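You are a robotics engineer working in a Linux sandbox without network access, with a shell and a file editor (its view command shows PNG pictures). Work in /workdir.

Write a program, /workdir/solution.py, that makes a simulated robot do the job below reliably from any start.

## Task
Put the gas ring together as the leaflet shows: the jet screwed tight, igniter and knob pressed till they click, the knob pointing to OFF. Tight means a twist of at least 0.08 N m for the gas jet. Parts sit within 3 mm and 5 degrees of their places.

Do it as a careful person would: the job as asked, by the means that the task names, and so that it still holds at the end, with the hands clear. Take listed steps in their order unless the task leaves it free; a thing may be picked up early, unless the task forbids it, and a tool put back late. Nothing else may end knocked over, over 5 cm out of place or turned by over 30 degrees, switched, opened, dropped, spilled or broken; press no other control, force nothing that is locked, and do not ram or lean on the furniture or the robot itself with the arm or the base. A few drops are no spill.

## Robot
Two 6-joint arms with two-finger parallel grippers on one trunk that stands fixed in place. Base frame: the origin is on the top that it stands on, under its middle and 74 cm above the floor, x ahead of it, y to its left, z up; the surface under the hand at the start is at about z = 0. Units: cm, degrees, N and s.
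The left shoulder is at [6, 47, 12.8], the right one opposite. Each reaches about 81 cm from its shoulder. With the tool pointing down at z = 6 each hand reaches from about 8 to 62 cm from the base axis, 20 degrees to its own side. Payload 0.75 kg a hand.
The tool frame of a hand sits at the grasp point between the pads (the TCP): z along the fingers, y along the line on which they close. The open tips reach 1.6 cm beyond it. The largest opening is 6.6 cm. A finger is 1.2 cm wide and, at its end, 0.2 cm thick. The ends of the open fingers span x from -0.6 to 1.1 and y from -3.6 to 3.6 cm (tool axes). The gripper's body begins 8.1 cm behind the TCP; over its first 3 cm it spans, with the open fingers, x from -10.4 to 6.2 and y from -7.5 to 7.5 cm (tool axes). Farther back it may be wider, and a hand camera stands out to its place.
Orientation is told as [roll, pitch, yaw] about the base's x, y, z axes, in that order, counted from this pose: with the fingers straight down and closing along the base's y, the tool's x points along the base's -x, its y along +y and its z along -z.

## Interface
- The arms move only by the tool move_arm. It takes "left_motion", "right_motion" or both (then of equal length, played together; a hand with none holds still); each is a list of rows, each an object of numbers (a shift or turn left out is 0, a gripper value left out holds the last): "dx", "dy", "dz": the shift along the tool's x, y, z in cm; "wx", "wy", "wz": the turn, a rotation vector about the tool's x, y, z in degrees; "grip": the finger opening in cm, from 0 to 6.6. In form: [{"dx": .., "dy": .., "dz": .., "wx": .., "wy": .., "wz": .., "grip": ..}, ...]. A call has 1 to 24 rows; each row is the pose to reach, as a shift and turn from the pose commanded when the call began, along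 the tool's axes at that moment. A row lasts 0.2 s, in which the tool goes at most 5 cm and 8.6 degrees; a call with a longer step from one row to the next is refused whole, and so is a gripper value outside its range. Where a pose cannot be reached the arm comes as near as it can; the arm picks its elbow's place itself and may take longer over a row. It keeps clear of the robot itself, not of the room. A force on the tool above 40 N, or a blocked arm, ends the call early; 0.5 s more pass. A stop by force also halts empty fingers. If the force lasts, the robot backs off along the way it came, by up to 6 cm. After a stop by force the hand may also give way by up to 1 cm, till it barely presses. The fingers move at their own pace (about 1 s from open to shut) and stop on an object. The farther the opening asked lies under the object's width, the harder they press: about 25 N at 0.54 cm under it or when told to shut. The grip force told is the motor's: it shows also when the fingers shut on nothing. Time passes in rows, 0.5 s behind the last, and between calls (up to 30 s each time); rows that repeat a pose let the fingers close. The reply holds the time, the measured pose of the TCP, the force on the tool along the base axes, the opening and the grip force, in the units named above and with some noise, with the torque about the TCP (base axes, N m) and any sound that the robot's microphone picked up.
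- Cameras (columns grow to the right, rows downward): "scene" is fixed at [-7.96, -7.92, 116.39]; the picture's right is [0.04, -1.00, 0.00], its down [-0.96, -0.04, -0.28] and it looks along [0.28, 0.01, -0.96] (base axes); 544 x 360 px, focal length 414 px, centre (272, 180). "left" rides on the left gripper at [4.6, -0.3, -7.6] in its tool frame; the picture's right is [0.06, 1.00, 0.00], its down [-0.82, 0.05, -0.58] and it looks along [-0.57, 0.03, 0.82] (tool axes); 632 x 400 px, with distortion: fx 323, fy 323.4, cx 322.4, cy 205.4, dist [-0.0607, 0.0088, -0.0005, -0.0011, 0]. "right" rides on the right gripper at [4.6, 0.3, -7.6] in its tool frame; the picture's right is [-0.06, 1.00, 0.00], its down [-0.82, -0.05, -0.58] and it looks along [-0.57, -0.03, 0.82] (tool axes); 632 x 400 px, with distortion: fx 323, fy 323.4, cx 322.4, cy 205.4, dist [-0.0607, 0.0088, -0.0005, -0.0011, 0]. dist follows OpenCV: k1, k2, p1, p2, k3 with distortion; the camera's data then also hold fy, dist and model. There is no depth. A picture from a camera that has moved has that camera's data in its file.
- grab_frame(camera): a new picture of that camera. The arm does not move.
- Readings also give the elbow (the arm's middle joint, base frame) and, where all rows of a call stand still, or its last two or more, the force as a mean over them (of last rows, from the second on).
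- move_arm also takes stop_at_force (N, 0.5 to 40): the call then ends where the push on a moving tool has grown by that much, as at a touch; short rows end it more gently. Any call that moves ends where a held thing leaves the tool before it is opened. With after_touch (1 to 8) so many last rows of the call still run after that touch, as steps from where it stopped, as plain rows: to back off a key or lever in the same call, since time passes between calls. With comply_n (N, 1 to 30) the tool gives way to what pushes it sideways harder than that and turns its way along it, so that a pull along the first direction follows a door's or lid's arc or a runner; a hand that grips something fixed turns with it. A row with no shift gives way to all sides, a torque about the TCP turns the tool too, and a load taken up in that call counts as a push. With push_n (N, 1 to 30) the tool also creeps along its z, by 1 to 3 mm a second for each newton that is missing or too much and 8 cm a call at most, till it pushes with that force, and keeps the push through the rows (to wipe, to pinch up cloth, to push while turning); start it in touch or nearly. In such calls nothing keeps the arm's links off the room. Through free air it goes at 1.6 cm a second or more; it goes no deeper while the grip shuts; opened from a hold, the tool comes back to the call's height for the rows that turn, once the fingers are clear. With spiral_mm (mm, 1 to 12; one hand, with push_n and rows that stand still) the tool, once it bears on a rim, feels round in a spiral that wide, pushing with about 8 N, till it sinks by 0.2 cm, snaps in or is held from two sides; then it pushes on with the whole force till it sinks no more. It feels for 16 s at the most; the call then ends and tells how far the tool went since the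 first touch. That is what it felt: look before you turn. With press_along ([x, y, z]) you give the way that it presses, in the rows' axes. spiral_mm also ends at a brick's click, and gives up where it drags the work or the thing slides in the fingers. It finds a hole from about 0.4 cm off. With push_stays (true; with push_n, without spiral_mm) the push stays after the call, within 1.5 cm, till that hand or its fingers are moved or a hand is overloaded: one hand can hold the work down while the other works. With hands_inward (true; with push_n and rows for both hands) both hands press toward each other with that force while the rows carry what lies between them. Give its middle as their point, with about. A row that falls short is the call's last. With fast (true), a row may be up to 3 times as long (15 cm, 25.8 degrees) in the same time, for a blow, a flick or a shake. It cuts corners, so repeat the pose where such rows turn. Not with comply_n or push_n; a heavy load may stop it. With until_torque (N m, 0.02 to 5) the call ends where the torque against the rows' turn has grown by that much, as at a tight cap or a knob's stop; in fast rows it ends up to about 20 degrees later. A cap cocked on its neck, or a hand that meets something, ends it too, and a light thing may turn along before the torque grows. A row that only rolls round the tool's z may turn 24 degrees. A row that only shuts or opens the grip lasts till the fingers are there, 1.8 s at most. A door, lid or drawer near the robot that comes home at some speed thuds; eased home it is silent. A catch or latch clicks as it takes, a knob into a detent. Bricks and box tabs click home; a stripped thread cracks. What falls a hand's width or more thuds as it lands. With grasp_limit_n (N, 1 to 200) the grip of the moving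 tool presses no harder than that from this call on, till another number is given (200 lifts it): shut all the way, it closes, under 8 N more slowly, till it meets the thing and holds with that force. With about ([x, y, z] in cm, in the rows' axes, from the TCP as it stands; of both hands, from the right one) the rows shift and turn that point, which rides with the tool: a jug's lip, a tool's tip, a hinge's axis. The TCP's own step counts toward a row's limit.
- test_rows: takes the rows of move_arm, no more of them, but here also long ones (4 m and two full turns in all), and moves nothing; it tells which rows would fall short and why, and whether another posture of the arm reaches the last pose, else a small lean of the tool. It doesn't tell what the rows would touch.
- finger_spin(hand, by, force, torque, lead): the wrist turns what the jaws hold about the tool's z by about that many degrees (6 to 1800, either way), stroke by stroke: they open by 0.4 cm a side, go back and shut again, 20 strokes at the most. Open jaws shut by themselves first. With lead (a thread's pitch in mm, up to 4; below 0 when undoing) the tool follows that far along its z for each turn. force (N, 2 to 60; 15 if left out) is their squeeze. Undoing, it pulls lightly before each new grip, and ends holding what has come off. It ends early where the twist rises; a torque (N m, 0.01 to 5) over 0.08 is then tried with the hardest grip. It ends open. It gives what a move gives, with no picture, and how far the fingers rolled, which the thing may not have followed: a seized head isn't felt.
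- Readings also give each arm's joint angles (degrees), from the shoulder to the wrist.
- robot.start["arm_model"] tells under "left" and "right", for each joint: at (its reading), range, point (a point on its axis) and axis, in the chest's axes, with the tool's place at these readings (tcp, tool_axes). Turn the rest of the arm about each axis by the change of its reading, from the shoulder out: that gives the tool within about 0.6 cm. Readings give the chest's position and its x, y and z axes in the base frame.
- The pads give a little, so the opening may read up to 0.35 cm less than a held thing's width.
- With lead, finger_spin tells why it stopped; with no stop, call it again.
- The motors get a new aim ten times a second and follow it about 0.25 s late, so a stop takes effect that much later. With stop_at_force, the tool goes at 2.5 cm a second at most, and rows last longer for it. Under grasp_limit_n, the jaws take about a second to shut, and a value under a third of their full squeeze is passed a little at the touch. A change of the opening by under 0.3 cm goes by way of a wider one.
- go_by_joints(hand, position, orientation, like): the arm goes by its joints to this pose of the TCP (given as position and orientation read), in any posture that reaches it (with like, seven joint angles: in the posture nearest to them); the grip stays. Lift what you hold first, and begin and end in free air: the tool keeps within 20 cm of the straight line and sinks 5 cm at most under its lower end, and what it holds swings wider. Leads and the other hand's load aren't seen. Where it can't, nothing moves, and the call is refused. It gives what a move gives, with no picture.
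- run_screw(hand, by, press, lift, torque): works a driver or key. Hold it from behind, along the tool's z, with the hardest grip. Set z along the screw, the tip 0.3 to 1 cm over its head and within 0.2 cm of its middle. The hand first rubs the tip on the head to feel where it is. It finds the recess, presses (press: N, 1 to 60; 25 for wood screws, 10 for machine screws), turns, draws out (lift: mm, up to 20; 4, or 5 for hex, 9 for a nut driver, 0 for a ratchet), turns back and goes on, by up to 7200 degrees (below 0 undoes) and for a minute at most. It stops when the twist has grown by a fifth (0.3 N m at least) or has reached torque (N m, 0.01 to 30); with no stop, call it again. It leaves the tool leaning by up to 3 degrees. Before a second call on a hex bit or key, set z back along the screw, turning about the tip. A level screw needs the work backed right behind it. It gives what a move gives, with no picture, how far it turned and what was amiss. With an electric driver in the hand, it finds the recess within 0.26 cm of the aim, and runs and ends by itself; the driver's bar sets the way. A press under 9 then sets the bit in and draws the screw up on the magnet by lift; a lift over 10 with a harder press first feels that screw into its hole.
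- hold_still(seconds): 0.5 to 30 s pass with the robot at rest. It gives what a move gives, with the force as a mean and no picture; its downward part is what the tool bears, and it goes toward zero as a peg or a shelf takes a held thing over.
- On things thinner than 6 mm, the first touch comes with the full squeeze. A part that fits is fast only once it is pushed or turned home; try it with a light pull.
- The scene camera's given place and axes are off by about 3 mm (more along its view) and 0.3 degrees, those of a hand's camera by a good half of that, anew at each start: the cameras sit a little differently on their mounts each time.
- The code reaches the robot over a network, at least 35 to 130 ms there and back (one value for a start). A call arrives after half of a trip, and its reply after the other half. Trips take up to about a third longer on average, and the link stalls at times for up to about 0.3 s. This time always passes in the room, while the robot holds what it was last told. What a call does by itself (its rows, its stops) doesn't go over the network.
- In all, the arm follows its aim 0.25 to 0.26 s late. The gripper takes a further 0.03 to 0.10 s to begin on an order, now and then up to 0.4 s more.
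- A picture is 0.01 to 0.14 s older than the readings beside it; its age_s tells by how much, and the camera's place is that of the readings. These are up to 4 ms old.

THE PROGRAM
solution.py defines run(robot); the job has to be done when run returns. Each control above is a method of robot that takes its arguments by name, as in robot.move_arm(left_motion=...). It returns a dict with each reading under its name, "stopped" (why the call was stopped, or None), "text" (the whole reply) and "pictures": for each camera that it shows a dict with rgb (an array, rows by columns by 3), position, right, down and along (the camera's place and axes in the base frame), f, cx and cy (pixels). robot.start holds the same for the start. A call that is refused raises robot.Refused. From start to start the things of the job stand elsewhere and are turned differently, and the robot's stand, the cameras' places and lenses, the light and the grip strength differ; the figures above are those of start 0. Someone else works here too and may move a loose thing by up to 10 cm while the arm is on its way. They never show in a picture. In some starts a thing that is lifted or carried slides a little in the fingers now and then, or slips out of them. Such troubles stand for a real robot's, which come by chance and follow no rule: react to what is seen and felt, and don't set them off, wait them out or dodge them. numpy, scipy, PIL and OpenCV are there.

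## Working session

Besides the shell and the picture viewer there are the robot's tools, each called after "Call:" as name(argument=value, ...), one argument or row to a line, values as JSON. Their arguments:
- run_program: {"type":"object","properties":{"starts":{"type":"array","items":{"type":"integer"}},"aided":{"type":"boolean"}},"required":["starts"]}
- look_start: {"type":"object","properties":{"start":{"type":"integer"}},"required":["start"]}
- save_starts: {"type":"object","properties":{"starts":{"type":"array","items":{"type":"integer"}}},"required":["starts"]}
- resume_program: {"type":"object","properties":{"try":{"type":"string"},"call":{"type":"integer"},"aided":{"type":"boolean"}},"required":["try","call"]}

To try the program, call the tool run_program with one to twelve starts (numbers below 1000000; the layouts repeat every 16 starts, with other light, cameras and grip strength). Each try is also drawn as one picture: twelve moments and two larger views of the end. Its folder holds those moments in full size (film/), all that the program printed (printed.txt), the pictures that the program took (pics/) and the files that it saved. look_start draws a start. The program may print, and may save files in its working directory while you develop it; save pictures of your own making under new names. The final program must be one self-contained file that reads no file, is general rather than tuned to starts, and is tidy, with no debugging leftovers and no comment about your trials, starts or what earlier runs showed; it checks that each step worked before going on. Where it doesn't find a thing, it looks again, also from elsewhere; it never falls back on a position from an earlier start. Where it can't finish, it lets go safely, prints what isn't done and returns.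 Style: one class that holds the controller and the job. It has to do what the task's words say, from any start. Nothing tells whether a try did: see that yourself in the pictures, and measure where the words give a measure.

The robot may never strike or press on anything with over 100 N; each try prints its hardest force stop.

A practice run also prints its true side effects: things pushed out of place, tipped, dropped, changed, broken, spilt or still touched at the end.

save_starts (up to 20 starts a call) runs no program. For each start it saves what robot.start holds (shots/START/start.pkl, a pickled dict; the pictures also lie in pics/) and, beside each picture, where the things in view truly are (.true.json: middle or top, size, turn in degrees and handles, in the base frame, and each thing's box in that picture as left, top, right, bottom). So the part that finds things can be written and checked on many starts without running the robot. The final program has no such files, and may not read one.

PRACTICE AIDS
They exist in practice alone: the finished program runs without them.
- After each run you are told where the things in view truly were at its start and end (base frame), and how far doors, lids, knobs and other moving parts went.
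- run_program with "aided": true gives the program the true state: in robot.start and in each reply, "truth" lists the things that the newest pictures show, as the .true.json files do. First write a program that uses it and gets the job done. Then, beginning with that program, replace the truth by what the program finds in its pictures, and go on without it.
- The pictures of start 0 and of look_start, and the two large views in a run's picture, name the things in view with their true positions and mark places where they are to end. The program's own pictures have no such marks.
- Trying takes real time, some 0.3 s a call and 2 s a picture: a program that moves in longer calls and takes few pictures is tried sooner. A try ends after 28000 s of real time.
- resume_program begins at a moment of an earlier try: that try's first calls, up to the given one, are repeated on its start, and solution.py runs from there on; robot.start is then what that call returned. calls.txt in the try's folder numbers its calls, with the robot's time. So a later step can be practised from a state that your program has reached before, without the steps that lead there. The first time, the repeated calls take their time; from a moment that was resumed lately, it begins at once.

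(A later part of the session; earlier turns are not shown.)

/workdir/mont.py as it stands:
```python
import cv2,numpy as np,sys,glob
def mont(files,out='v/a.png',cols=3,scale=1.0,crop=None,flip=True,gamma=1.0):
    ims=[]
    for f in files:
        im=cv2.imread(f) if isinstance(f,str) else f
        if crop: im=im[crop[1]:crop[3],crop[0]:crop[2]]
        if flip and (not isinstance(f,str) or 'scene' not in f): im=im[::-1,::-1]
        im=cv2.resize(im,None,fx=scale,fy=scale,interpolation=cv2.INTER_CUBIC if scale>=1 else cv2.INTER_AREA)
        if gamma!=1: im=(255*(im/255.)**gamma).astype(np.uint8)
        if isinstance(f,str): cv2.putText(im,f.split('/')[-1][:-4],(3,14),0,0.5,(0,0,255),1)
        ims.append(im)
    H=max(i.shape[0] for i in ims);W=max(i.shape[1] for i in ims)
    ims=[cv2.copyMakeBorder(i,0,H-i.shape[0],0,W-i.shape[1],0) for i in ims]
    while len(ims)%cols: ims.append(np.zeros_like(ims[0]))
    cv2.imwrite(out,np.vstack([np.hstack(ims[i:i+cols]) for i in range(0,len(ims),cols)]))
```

Call:
run_program(
  starts=[1030,1031,1032,1035,1037,1038],
)

```text
start 1030: the program ran to its end; ended at 727 s after 511 calls; force stops 0; side effects: none; picture: runs/060_start1030/film.png
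truly, at the start (base frame, cm): gas ring base middle [34.3, -6.2, 3.8], turned -88.0 degrees; drip bowl middle [47.9, -41.6, 1.9], turned -37.0 degrees; burner body middle [31.7, -29.6, 2.7], turned 101.0 degrees; flame crown middle [20.2, -41.6, 1.5], turned -74.0 degrees; burner cover middle [19.2, -34.1, 1.7], turned -26.0 degrees; pan support middle [39.9, 29.0, 3.4], turned -25.0 degrees; gas jet middle [16.4, 4.3, 0.9], turned 135.0 degrees; igniter middle [33.5, 10.8, 1.7], turned 58.0 degrees; control knob middle [14.5, 27.5, 1.2], turned -27.0 degrees; blue board middle [33.5, 25.6, 1.0], turned -103.0 degrees; blue board middle [35.7, -39.8, 0.5], turned -77.0 degrees; leaflet middle [61.3, -5.7, 13.3], turned -88.0 degrees
truly, at the end (base frame, cm): gas ring base middle [34.3, -6.3, 3.8], turned -88.0 degrees; drip bowl middle [35.9, -6.2, 5.5], turned -86.0 degrees; flame crown middle [36.0, -6.1, 8.1], turned 63.0 degrees; burner cover middle [36.1, -6.1, 8.8], turned -24.0 degrees; pan support middle [35.9, -6.1, 8.4], turned -88.0 degrees; control knob middle [23.5, -6.5, 7.4], turned -88.0 degrees; blue board middle [35.7, -39.8, 0.5], turned -77.0 degrees; blue board middle [33.5, 25.6, 1.0], turned -103.0 degrees
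The gas ring is put together.

start 1031: the program ran to its end; ended at 656 s after 479 calls; force stops 0; side effects: none; picture: runs/060_start1031/film.png
truly, at the start (base frame, cm): gas ring base middle [30.0, 4.0, 3.8], turned -90.0 degrees; drip bowl middle [33.9, -20.7, 1.9], turned 25.0 degrees; burner body middle [24.1, -42.6, 2.2], turned -92.0 degrees; flame crown middle [37.3, -35.5, 1.7], turned 64.0 degrees; burner cover middle [10.3, -9.3, 0.7], turned 4.0 degrees; pan support middle [32.5, 28.1, 3.4], turned -18.0 degrees; gas jet middle [12.6, 32.9, 0.9], turned -87.0 degrees; control knob middle [24.8, 48.8, 1.9], turned -33.0 degrees; blue board middle [31.5, 33.5, 1.0], turned -102.0 degrees; leaflet middle [55.5, 4.0, 13.3], turned -90.0 degrees; blue board middle [31.5, -25.5, 0.5], turned -78.0 degrees
truly, at the end (base frame, cm): gas ring base middle [30.0, 4.0, 3.8], turned -90.0 degrees; drip bowl middle [31.6, 4.0, 5.5], turned -90.0 degrees; burner body middle [31.7, 4.1, 6.3], turned 28.0 degrees; flame crown middle [31.7, 4.1, 8.1], turned 108.0 degrees; burner cover middle [31.7, 4.1, 8.8], turned -11.0 degrees; pan support middle [31.7, 3.9, 8.4], turned -90.0 degrees; igniter middle [28.0, 4.0, 6.4], turned 64.0 degrees; control knob middle [19.2, 4.0, 7.4], turned -89.0 degrees; blue board middle [31.5, 33.5, 1.0], turned -102.0 degrees; blue board middle [31.5, -25.5, 0.5], turned -78.0 degrees; leaflet middle [55.5, 4.0, 13.3], turned -90.0 degrees
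The gas ring is put together.

start 1032: the program ran to its end; ended at 652 s after 462 calls; force stops 0; side effects: none; picture: runs/060_start1032/film.png
truly, at the start (base frame, cm): gas ring base middle [28.3, -6.3, 3.8], turned -92.0 degrees; drip bowl middle [38.8, -46.9, 1.9], turned -108.0 degrees; burner body middle [20.8, -49.1, 2.7], turned -143.0 degrees; flame crown middle [24.2, -31.4, 1.7], turned 24.0 degrees; burner cover middle [14.1, -25.3, 1.4], turned 18.0 degrees; pan support middle [36.9, 30.1, 2.9], turned 22.0 degrees; gas jet middle [32.8, 10.2, 0.9], turned -135.0 degrees; control knob middle [10.9, 14.4, 1.2], turned 71.0 degrees; blue board middle [28.8, -38.0, 0.5], turned -87.0 degrees; blue board middle [29.7, 24.6, 1.0], turned -90.0 degrees
truly, at the end (base frame, cm): gas ring base middle [28.3, -6.3, 3.8], turned -92.0 degrees; drip bowl middle [29.9, -6.5, 5.5], turned -94.0 degrees; burner body middle [30.0, -6.4, 6.3], turned -69.0 degrees; flame crown middle [30.1, -6.4, 8.1], turned 21.0 degrees; burner cover middle [30.1, -6.4, 8.8], turned -73.0 degrees; pan support middle [30.0, -6.3, 8.4], turned -92.0 degrees; igniter middle [26.3, -6.2, 6.4], turned -24.0 degrees; control knob middle [17.5, -5.9, 7.4], turned -93.0 degrees; blue board middle [28.8, -38.0, 0.5], turned -87.0 degrees; blue board middle [29.7, 24.6, 1.0], turned -90.0 degrees; leaflet middle [56.4, -4.8, 13.3], turned -90.0 degrees
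The gas ring is put together.

start 1035: the program ran to its end; ended at 661 s after 448 calls; force stops 0; side effects: none; picture: runs/060_start1035/film.png
truly, at the start (base frame, cm): gas ring base middle [33.7, -6.4, 3.8], turned -92.0 degrees; drip bowl middle [37.6, -30.0, 1.9], turned 99.0 degrees; burner body middle [30.9, -53.1, 1.7], turned -87.0 degrees; flame crown middle [19.9, -31.5, 1.6], turned 122.0 degrees; burner cover middle [22.5, -52.5, 0.9], turned -81.0 degrees; pan support middle [40.1, 26.2, 3.4], turned -99.0 degrees; gas jet middle [18.3, 38.0, 0.9], turned -142.0 degrees; control knob middle [25.2, 36.4, 2.2], turned 178.0 degrees; blue board middle [35.8, -35.9, 0.5], turned -83.0 degrees; blue board middle [35.8, 27.9, 1.0], turned -99.0 degrees; leaflet middle [60.5, -6.0, 13.3], turned -90.0 degrees
truly, at the end (base frame, cm): gas ring base middle [33.7, -6.4, 3.8], turned -92.0 degrees; drip bowl middle [35.4, -6.5, 5.5], turned -91.0 degrees; burner body middle [35.4, -6.4, 6.3], turned -29.0 degrees; flame crown middle [35.4, -6.5, 8.1], turned 77.0 degrees; burner cover middle [35.3, -6.5, 8.8], turned 82.0 degrees; pan support middle [35.4, -6.4, 8.4], turned -92.0 degrees; igniter middle [31.7, -6.3, 6.4], turned 147.0 degrees; control knob middle [22.9, -6.0, 7.4], turned -92.0 degrees; blue board middle [35.8, -35.8, 0.5], turned -83.0 degrees; blue board middle [35.8, 27.9, 1.0], turned -99.0 degrees
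The gas ring is put together.

start 1037: the program ran to its end; ended at 603 s after 446 calls; force stops 0; side effects: none; picture: runs/060_start1037/film.png
truly, at the start (base frame, cm): gas ring base middle [35.0, 9.0, 3.8], turned -90.0 degrees; drip bowl middle [45.2, -24.7, 1.9], turned -160.0 degrees; burner body middle [16.4, -21.5, 1.7], turned -100.0 degrees; flame crown middle [30.9, -32.6, 1.7], turned 114.0 degrees; burner cover middle [20.8, -7.4, 0.7], turned 176.0 degrees; pan support middle [40.9, 40.0, 3.4], turned -105.0 degrees; gas jet middle [15.6, 35.2, 0.9], turned 129.0 degrees; igniter middle [38.5, 26.2, 1.7], turned 139.0 degrees; control knob middle [22.4, 38.7, 2.2], turned -28.0 degrees; blue board middle [36.8, 42.1, 1.0], turned -105.0 degrees; blue board middle [36.5, -20.5, 0.5], turned -78.0 degrees; leaflet middle [60.5, 9.0, 13.3], turned -90.0 degrees
truly, at the end (base frame, cm): gas ring base middle [35.0, 9.0, 3.8], turned -90.0 degrees; drip bowl middle [36.7, 9.0, 5.5], turned -91.0 degrees; burner body middle [36.7, 9.0, 6.3], turned 54.0 degrees; flame crown middle [36.7, 9.0, 8.1], turned -36.0 degrees; burner cover middle [36.7, 9.0, 8.8], turned -139.0 degrees; pan support middle [36.7, 9.0, 8.4], turned -180.0 degrees; igniter middle [33.0, 9.0, 6.4], turned 154.0 degrees; control knob middle [24.2, 9.0, 7.4], turned -89.0 degrees; blue board middle [36.8, 42.1, 1.0], turned -105.0 degrees; blue board middle [36.5, -20.5, 0.5], turned -78.0 degrees; leaflet middle [60.5, 9.0, 13.3], turned -90.0 degrees
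The gas ring is put together.

start 1038: the program ran to its end; ended at 574 s after 416 calls; force stops 0; side effects: none; picture: runs/060_start1038/film.png
truly, at the start (base frame, cm): gas ring base middle [35.0, -5.8, 3.8], turned -92.0 degrees; drip bowl middle [48.5, -41.4, 1.9], turned 72.0 degrees; burner body middle [30.4, -28.8, 2.7], turned -75.0 degrees; flame crown middle [19.4, -35.7, 1.6], turned -128.0 degrees; burner cover middle [31.9, -47.0, 1.7], turned -63.0 degrees; pan support middle [41.5, 28.0, 2.9], turned -7.0 degrees; gas jet middle [39.9, 12.0, 1.9], turned 36.0 degrees; control knob middle [17.9, 37.7, 1.2], turned 41.0 degrees; blue board middle [33.8, 24.4, 1.0], turned -106.0 degrees; leaflet middle [61.5, -5.5, 13.3], turned -92.0 degrees; blue board middle [35.5, -36.3, 0.5], turned -75.0 degrees
truly, at the end (base frame, cm): gas ring base middle [35.0, -5.8, 3.8], turned -92.0 degrees; drip bowl middle [36.6, -5.9, 5.5], turned -91.0 degrees; flame crown middle [36.6, -5.9, 8.1], turned -11.0 degrees; burner cover middle [36.6, -5.9, 8.8], turned -23.0 degrees; pan support middle [36.6, -5.8, 8.4], turned -2.0 degrees; igniter middle [33.0, -5.7, 6.4], turned -74.0 degrees; control knob middle [24.2, -5.4, 7.4], turned -92.0 degrees; blue board middle [35.5, -36.3, 0.5], turned -75.0 degrees; blue board middle [33.8, 24.4, 1.0], turned -106.0 degrees
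The gas ring is put together.
```

```bash
cd /workdir && cmp solution.py final_058.py && python - <<'E'
import glob,cv2,numpy as np
from mont import mont
ims=[]
for d in sorted(glob.glob('runs/059_*')+glob.glob('runs/060_*')):
    fs=sorted(glob.glob(d+'/pics/*t.png'),key=lambda f:int(f.split('/')[-1].split('_')[0]))
    im=cv2.imread(fs[-3])[::-1,::-1].copy(); cv2.putText(im,d[-4:],(5,30),0,1,(0,0,255),2); ims.append(im)
mont(ims,'v/a.png',cols=3,scale=0.8,flip=False,gamma=0.8)
for n,run in enumerate(('059_start1028','059_start1029')):
    fs=sorted(glob.glob(f'runs/{run}/pics/*t.png'),key=lambda f:int(f.split('/')[-1].split('_')[0]))[30:]
    print(run,len(fs))
    mont(fs,f'v/b{n}.png',cols=12,scale=0.45,crop=(150,60,480,340),gamma=0.85)
E
```

```text
059_start1028 108
059_start1029 121
```

View /workdir/v/a.png

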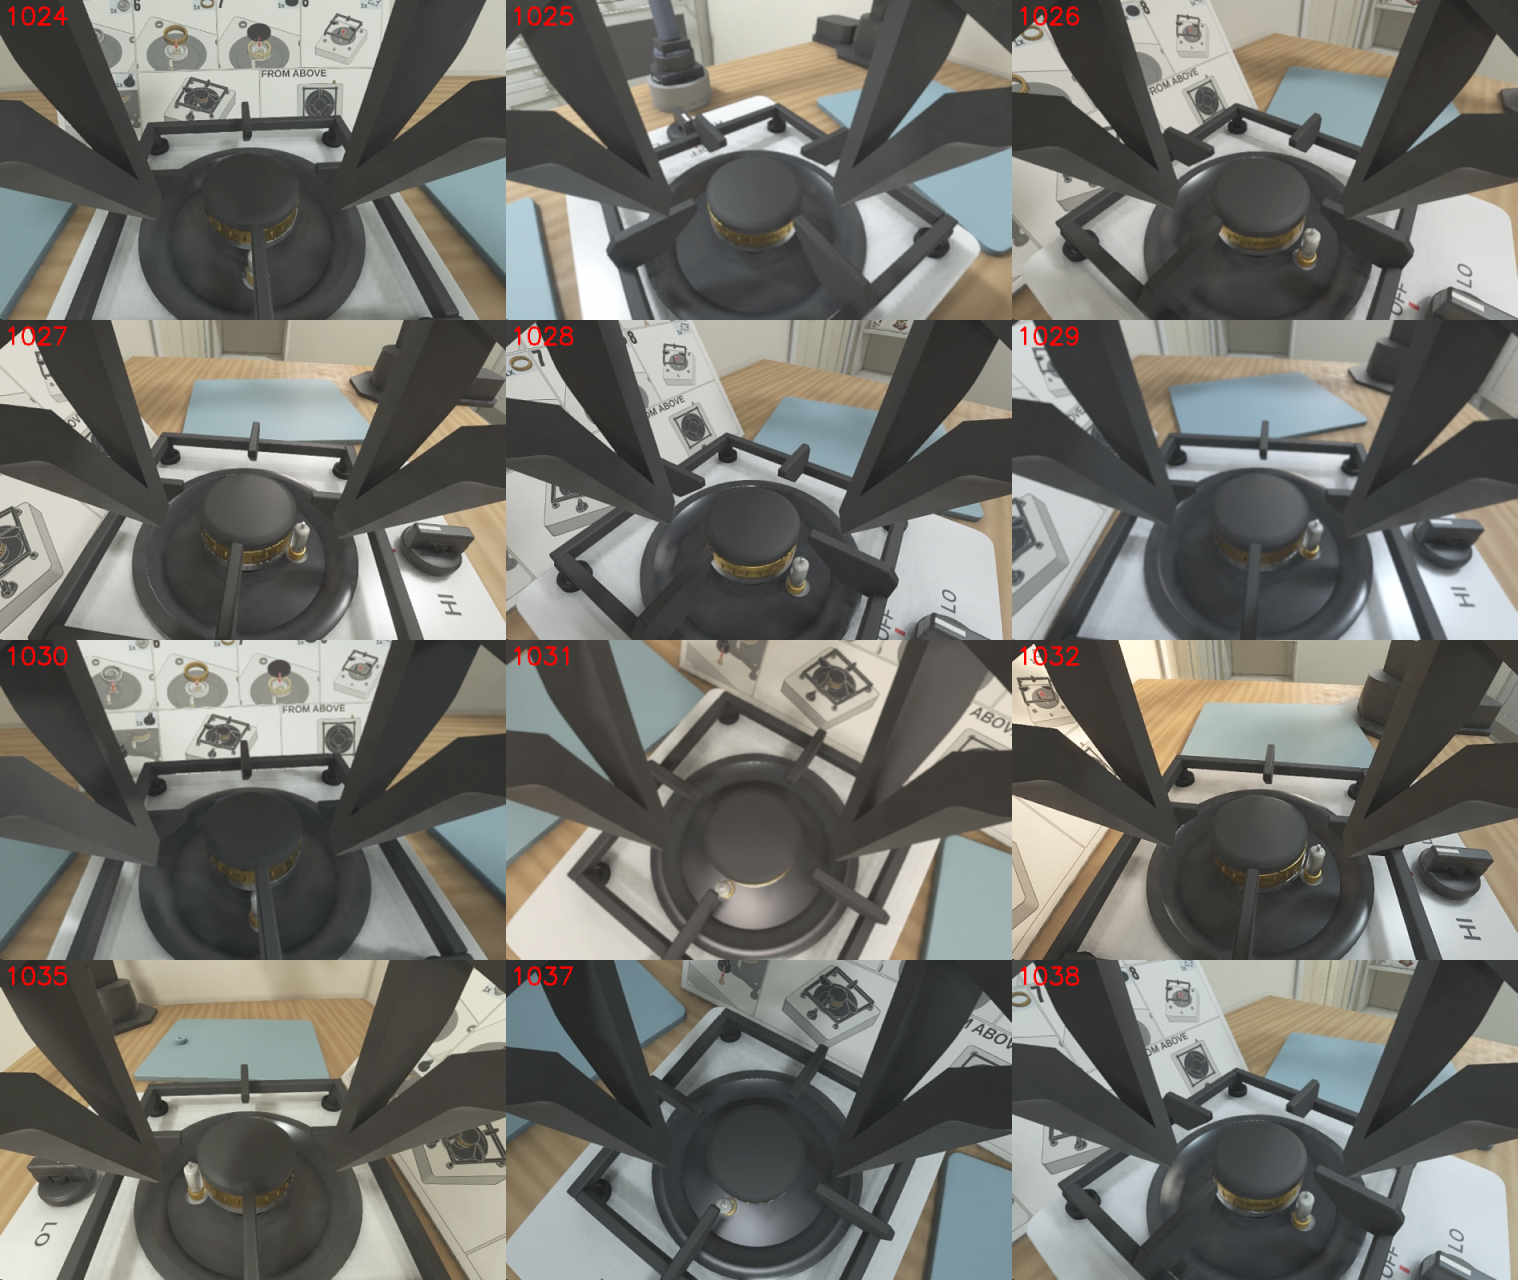

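View /workdir/v/b0.png

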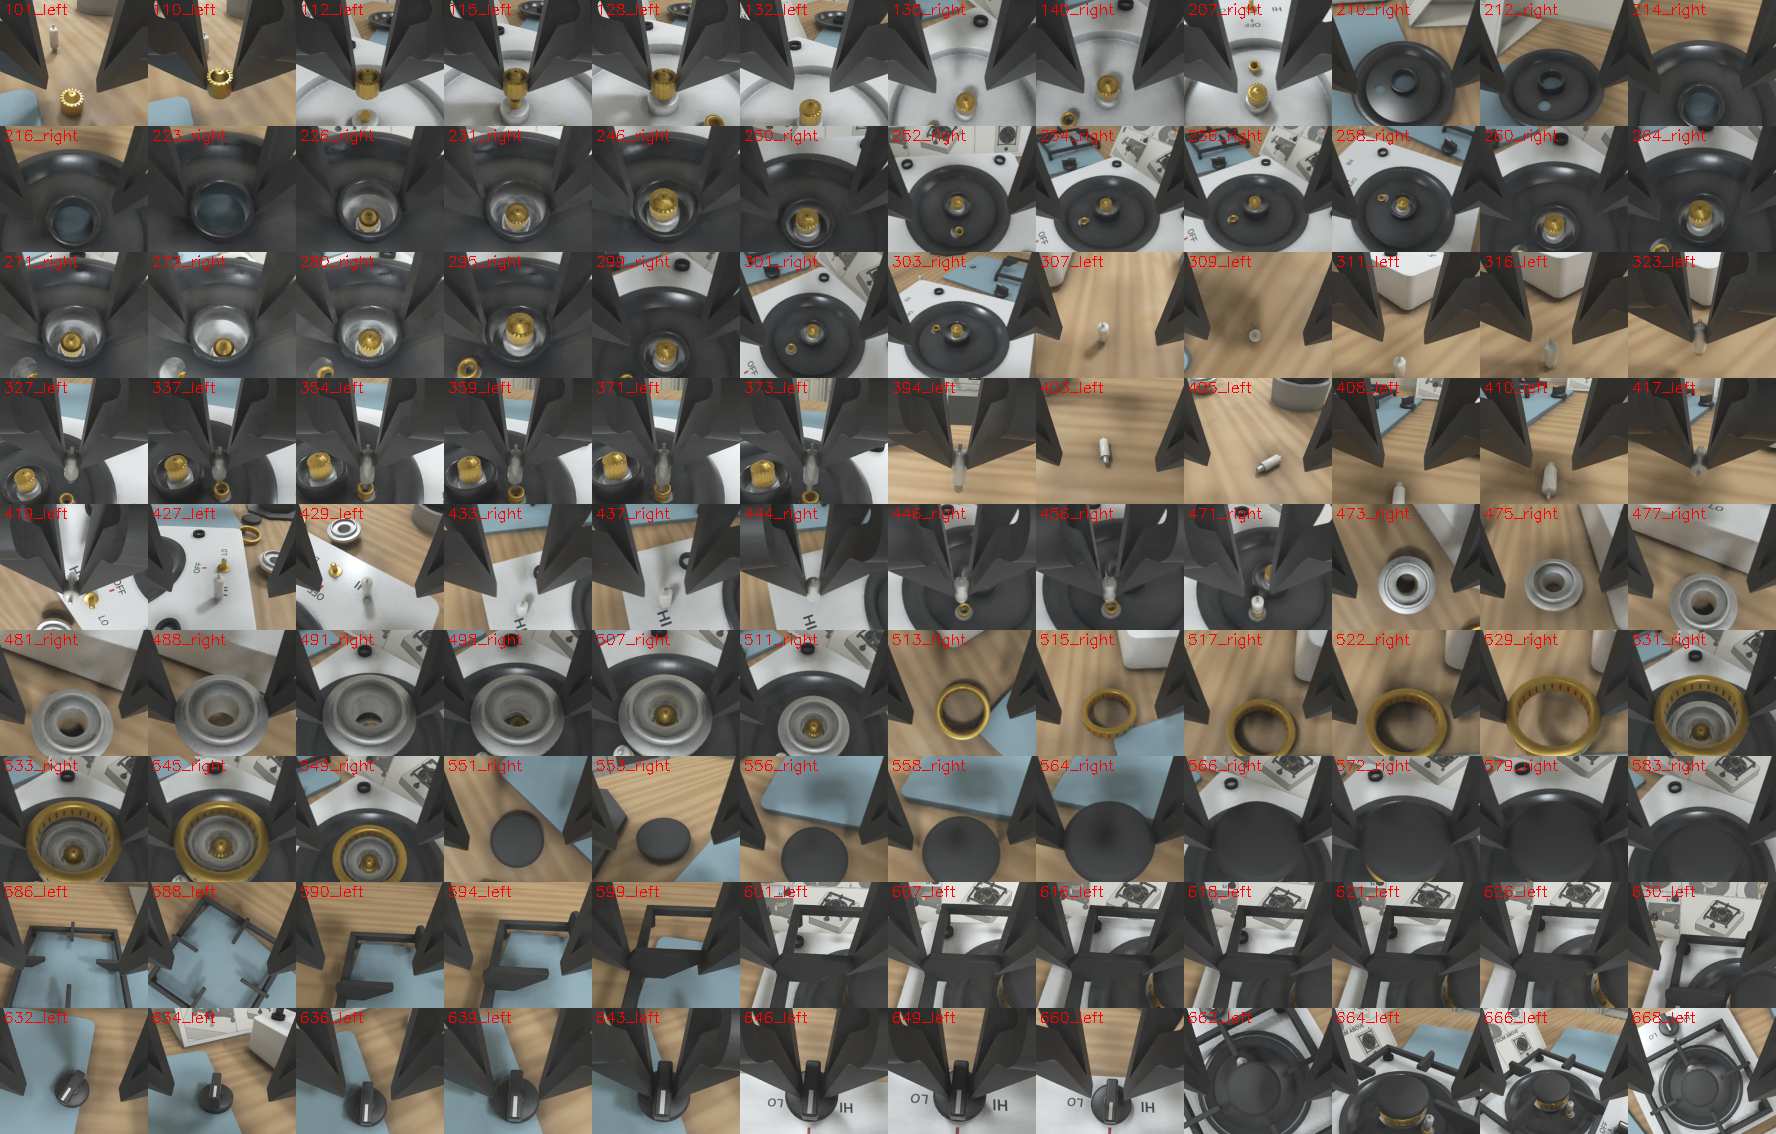

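View /workdir/v/b1.png

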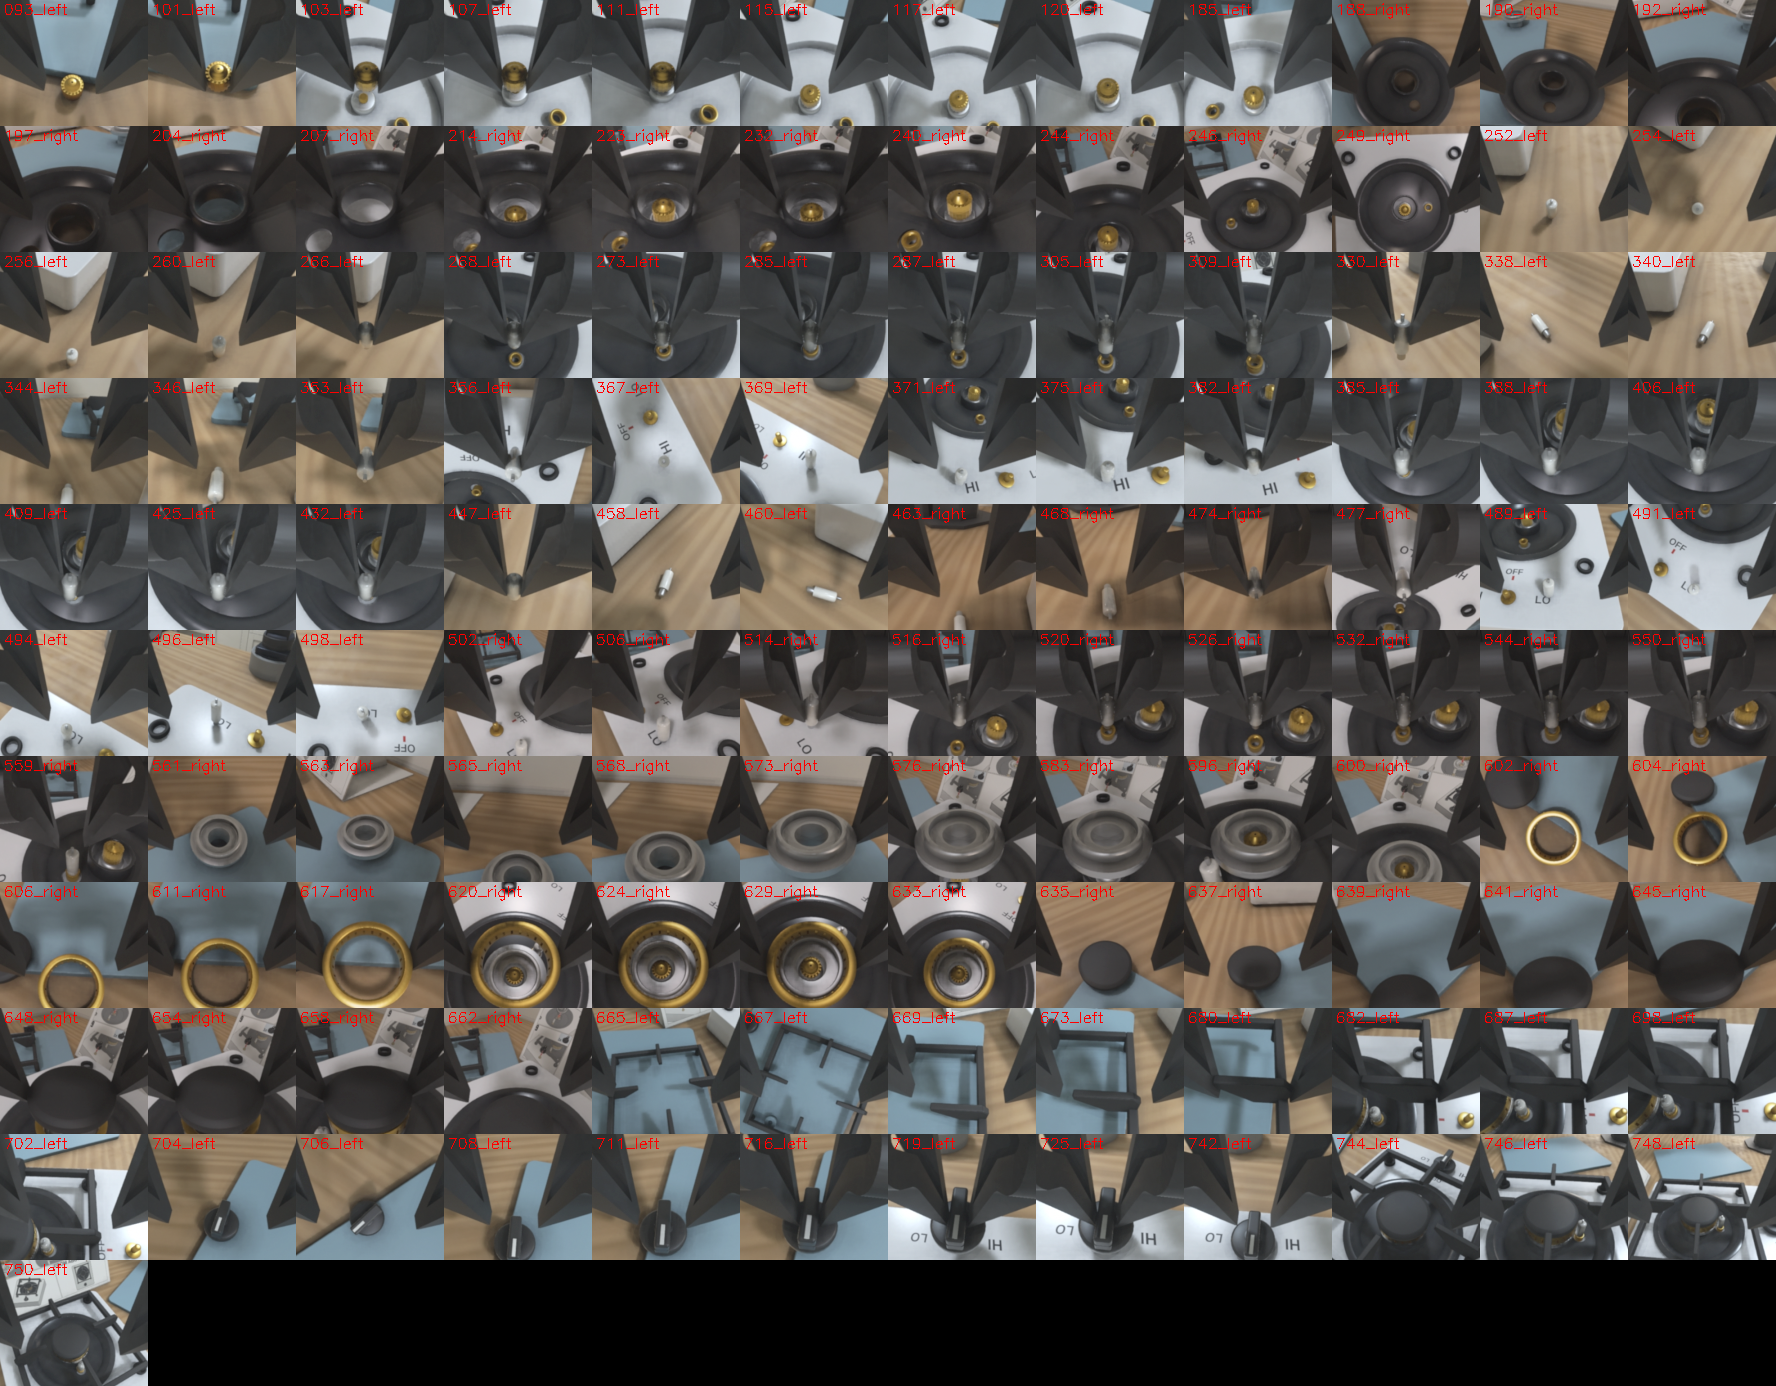

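```bash
cd /workdir && python - <<'E'
import glob,cv2,numpy as np
runs=[d for d in sorted(glob.glob('runs/059_*')+glob.glob('runs/060_*')) if d[-4:] not in ('1028','1029')]
for g in range(4):
    rows=[]
    for d in runs[g*3:g*3+3] if g<3 else runs[9:]:
        fs=sorted(glob.glob(d+'/pics/*t.png'),key=lambda f:int(f.split('/')[-1].split('_')[0]))[24:]
        ims=[]
        for f in fs:
            im=cv2.resize(cv2.imread(f)[60:340,150:480][::-1,::-1],(100,85),interpolation=cv2.INTER_AREA); im=(255*(im/255.)**.8).astype(np.uint8)
            cv2.putText(im,f.split('/')[-1][:5],(1,10),0,0.35,(0,0,255),1); ims.append(im)
        head=np.zeros_like(ims[0]); cv2.putText(head,d[-4:],(5,50),0,1,(0,255,255),2); ims=[head]+ims
        while len(ims)%18: ims.append(np.zeros_like(head))
        rows+=[np.hstack(ims[i:i+18]) for i in range(0,len(ims),18)]
    cv2.imwrite(f'v/c{g}.png',np.vstack(rows))
E
```

```text
(no output)
```

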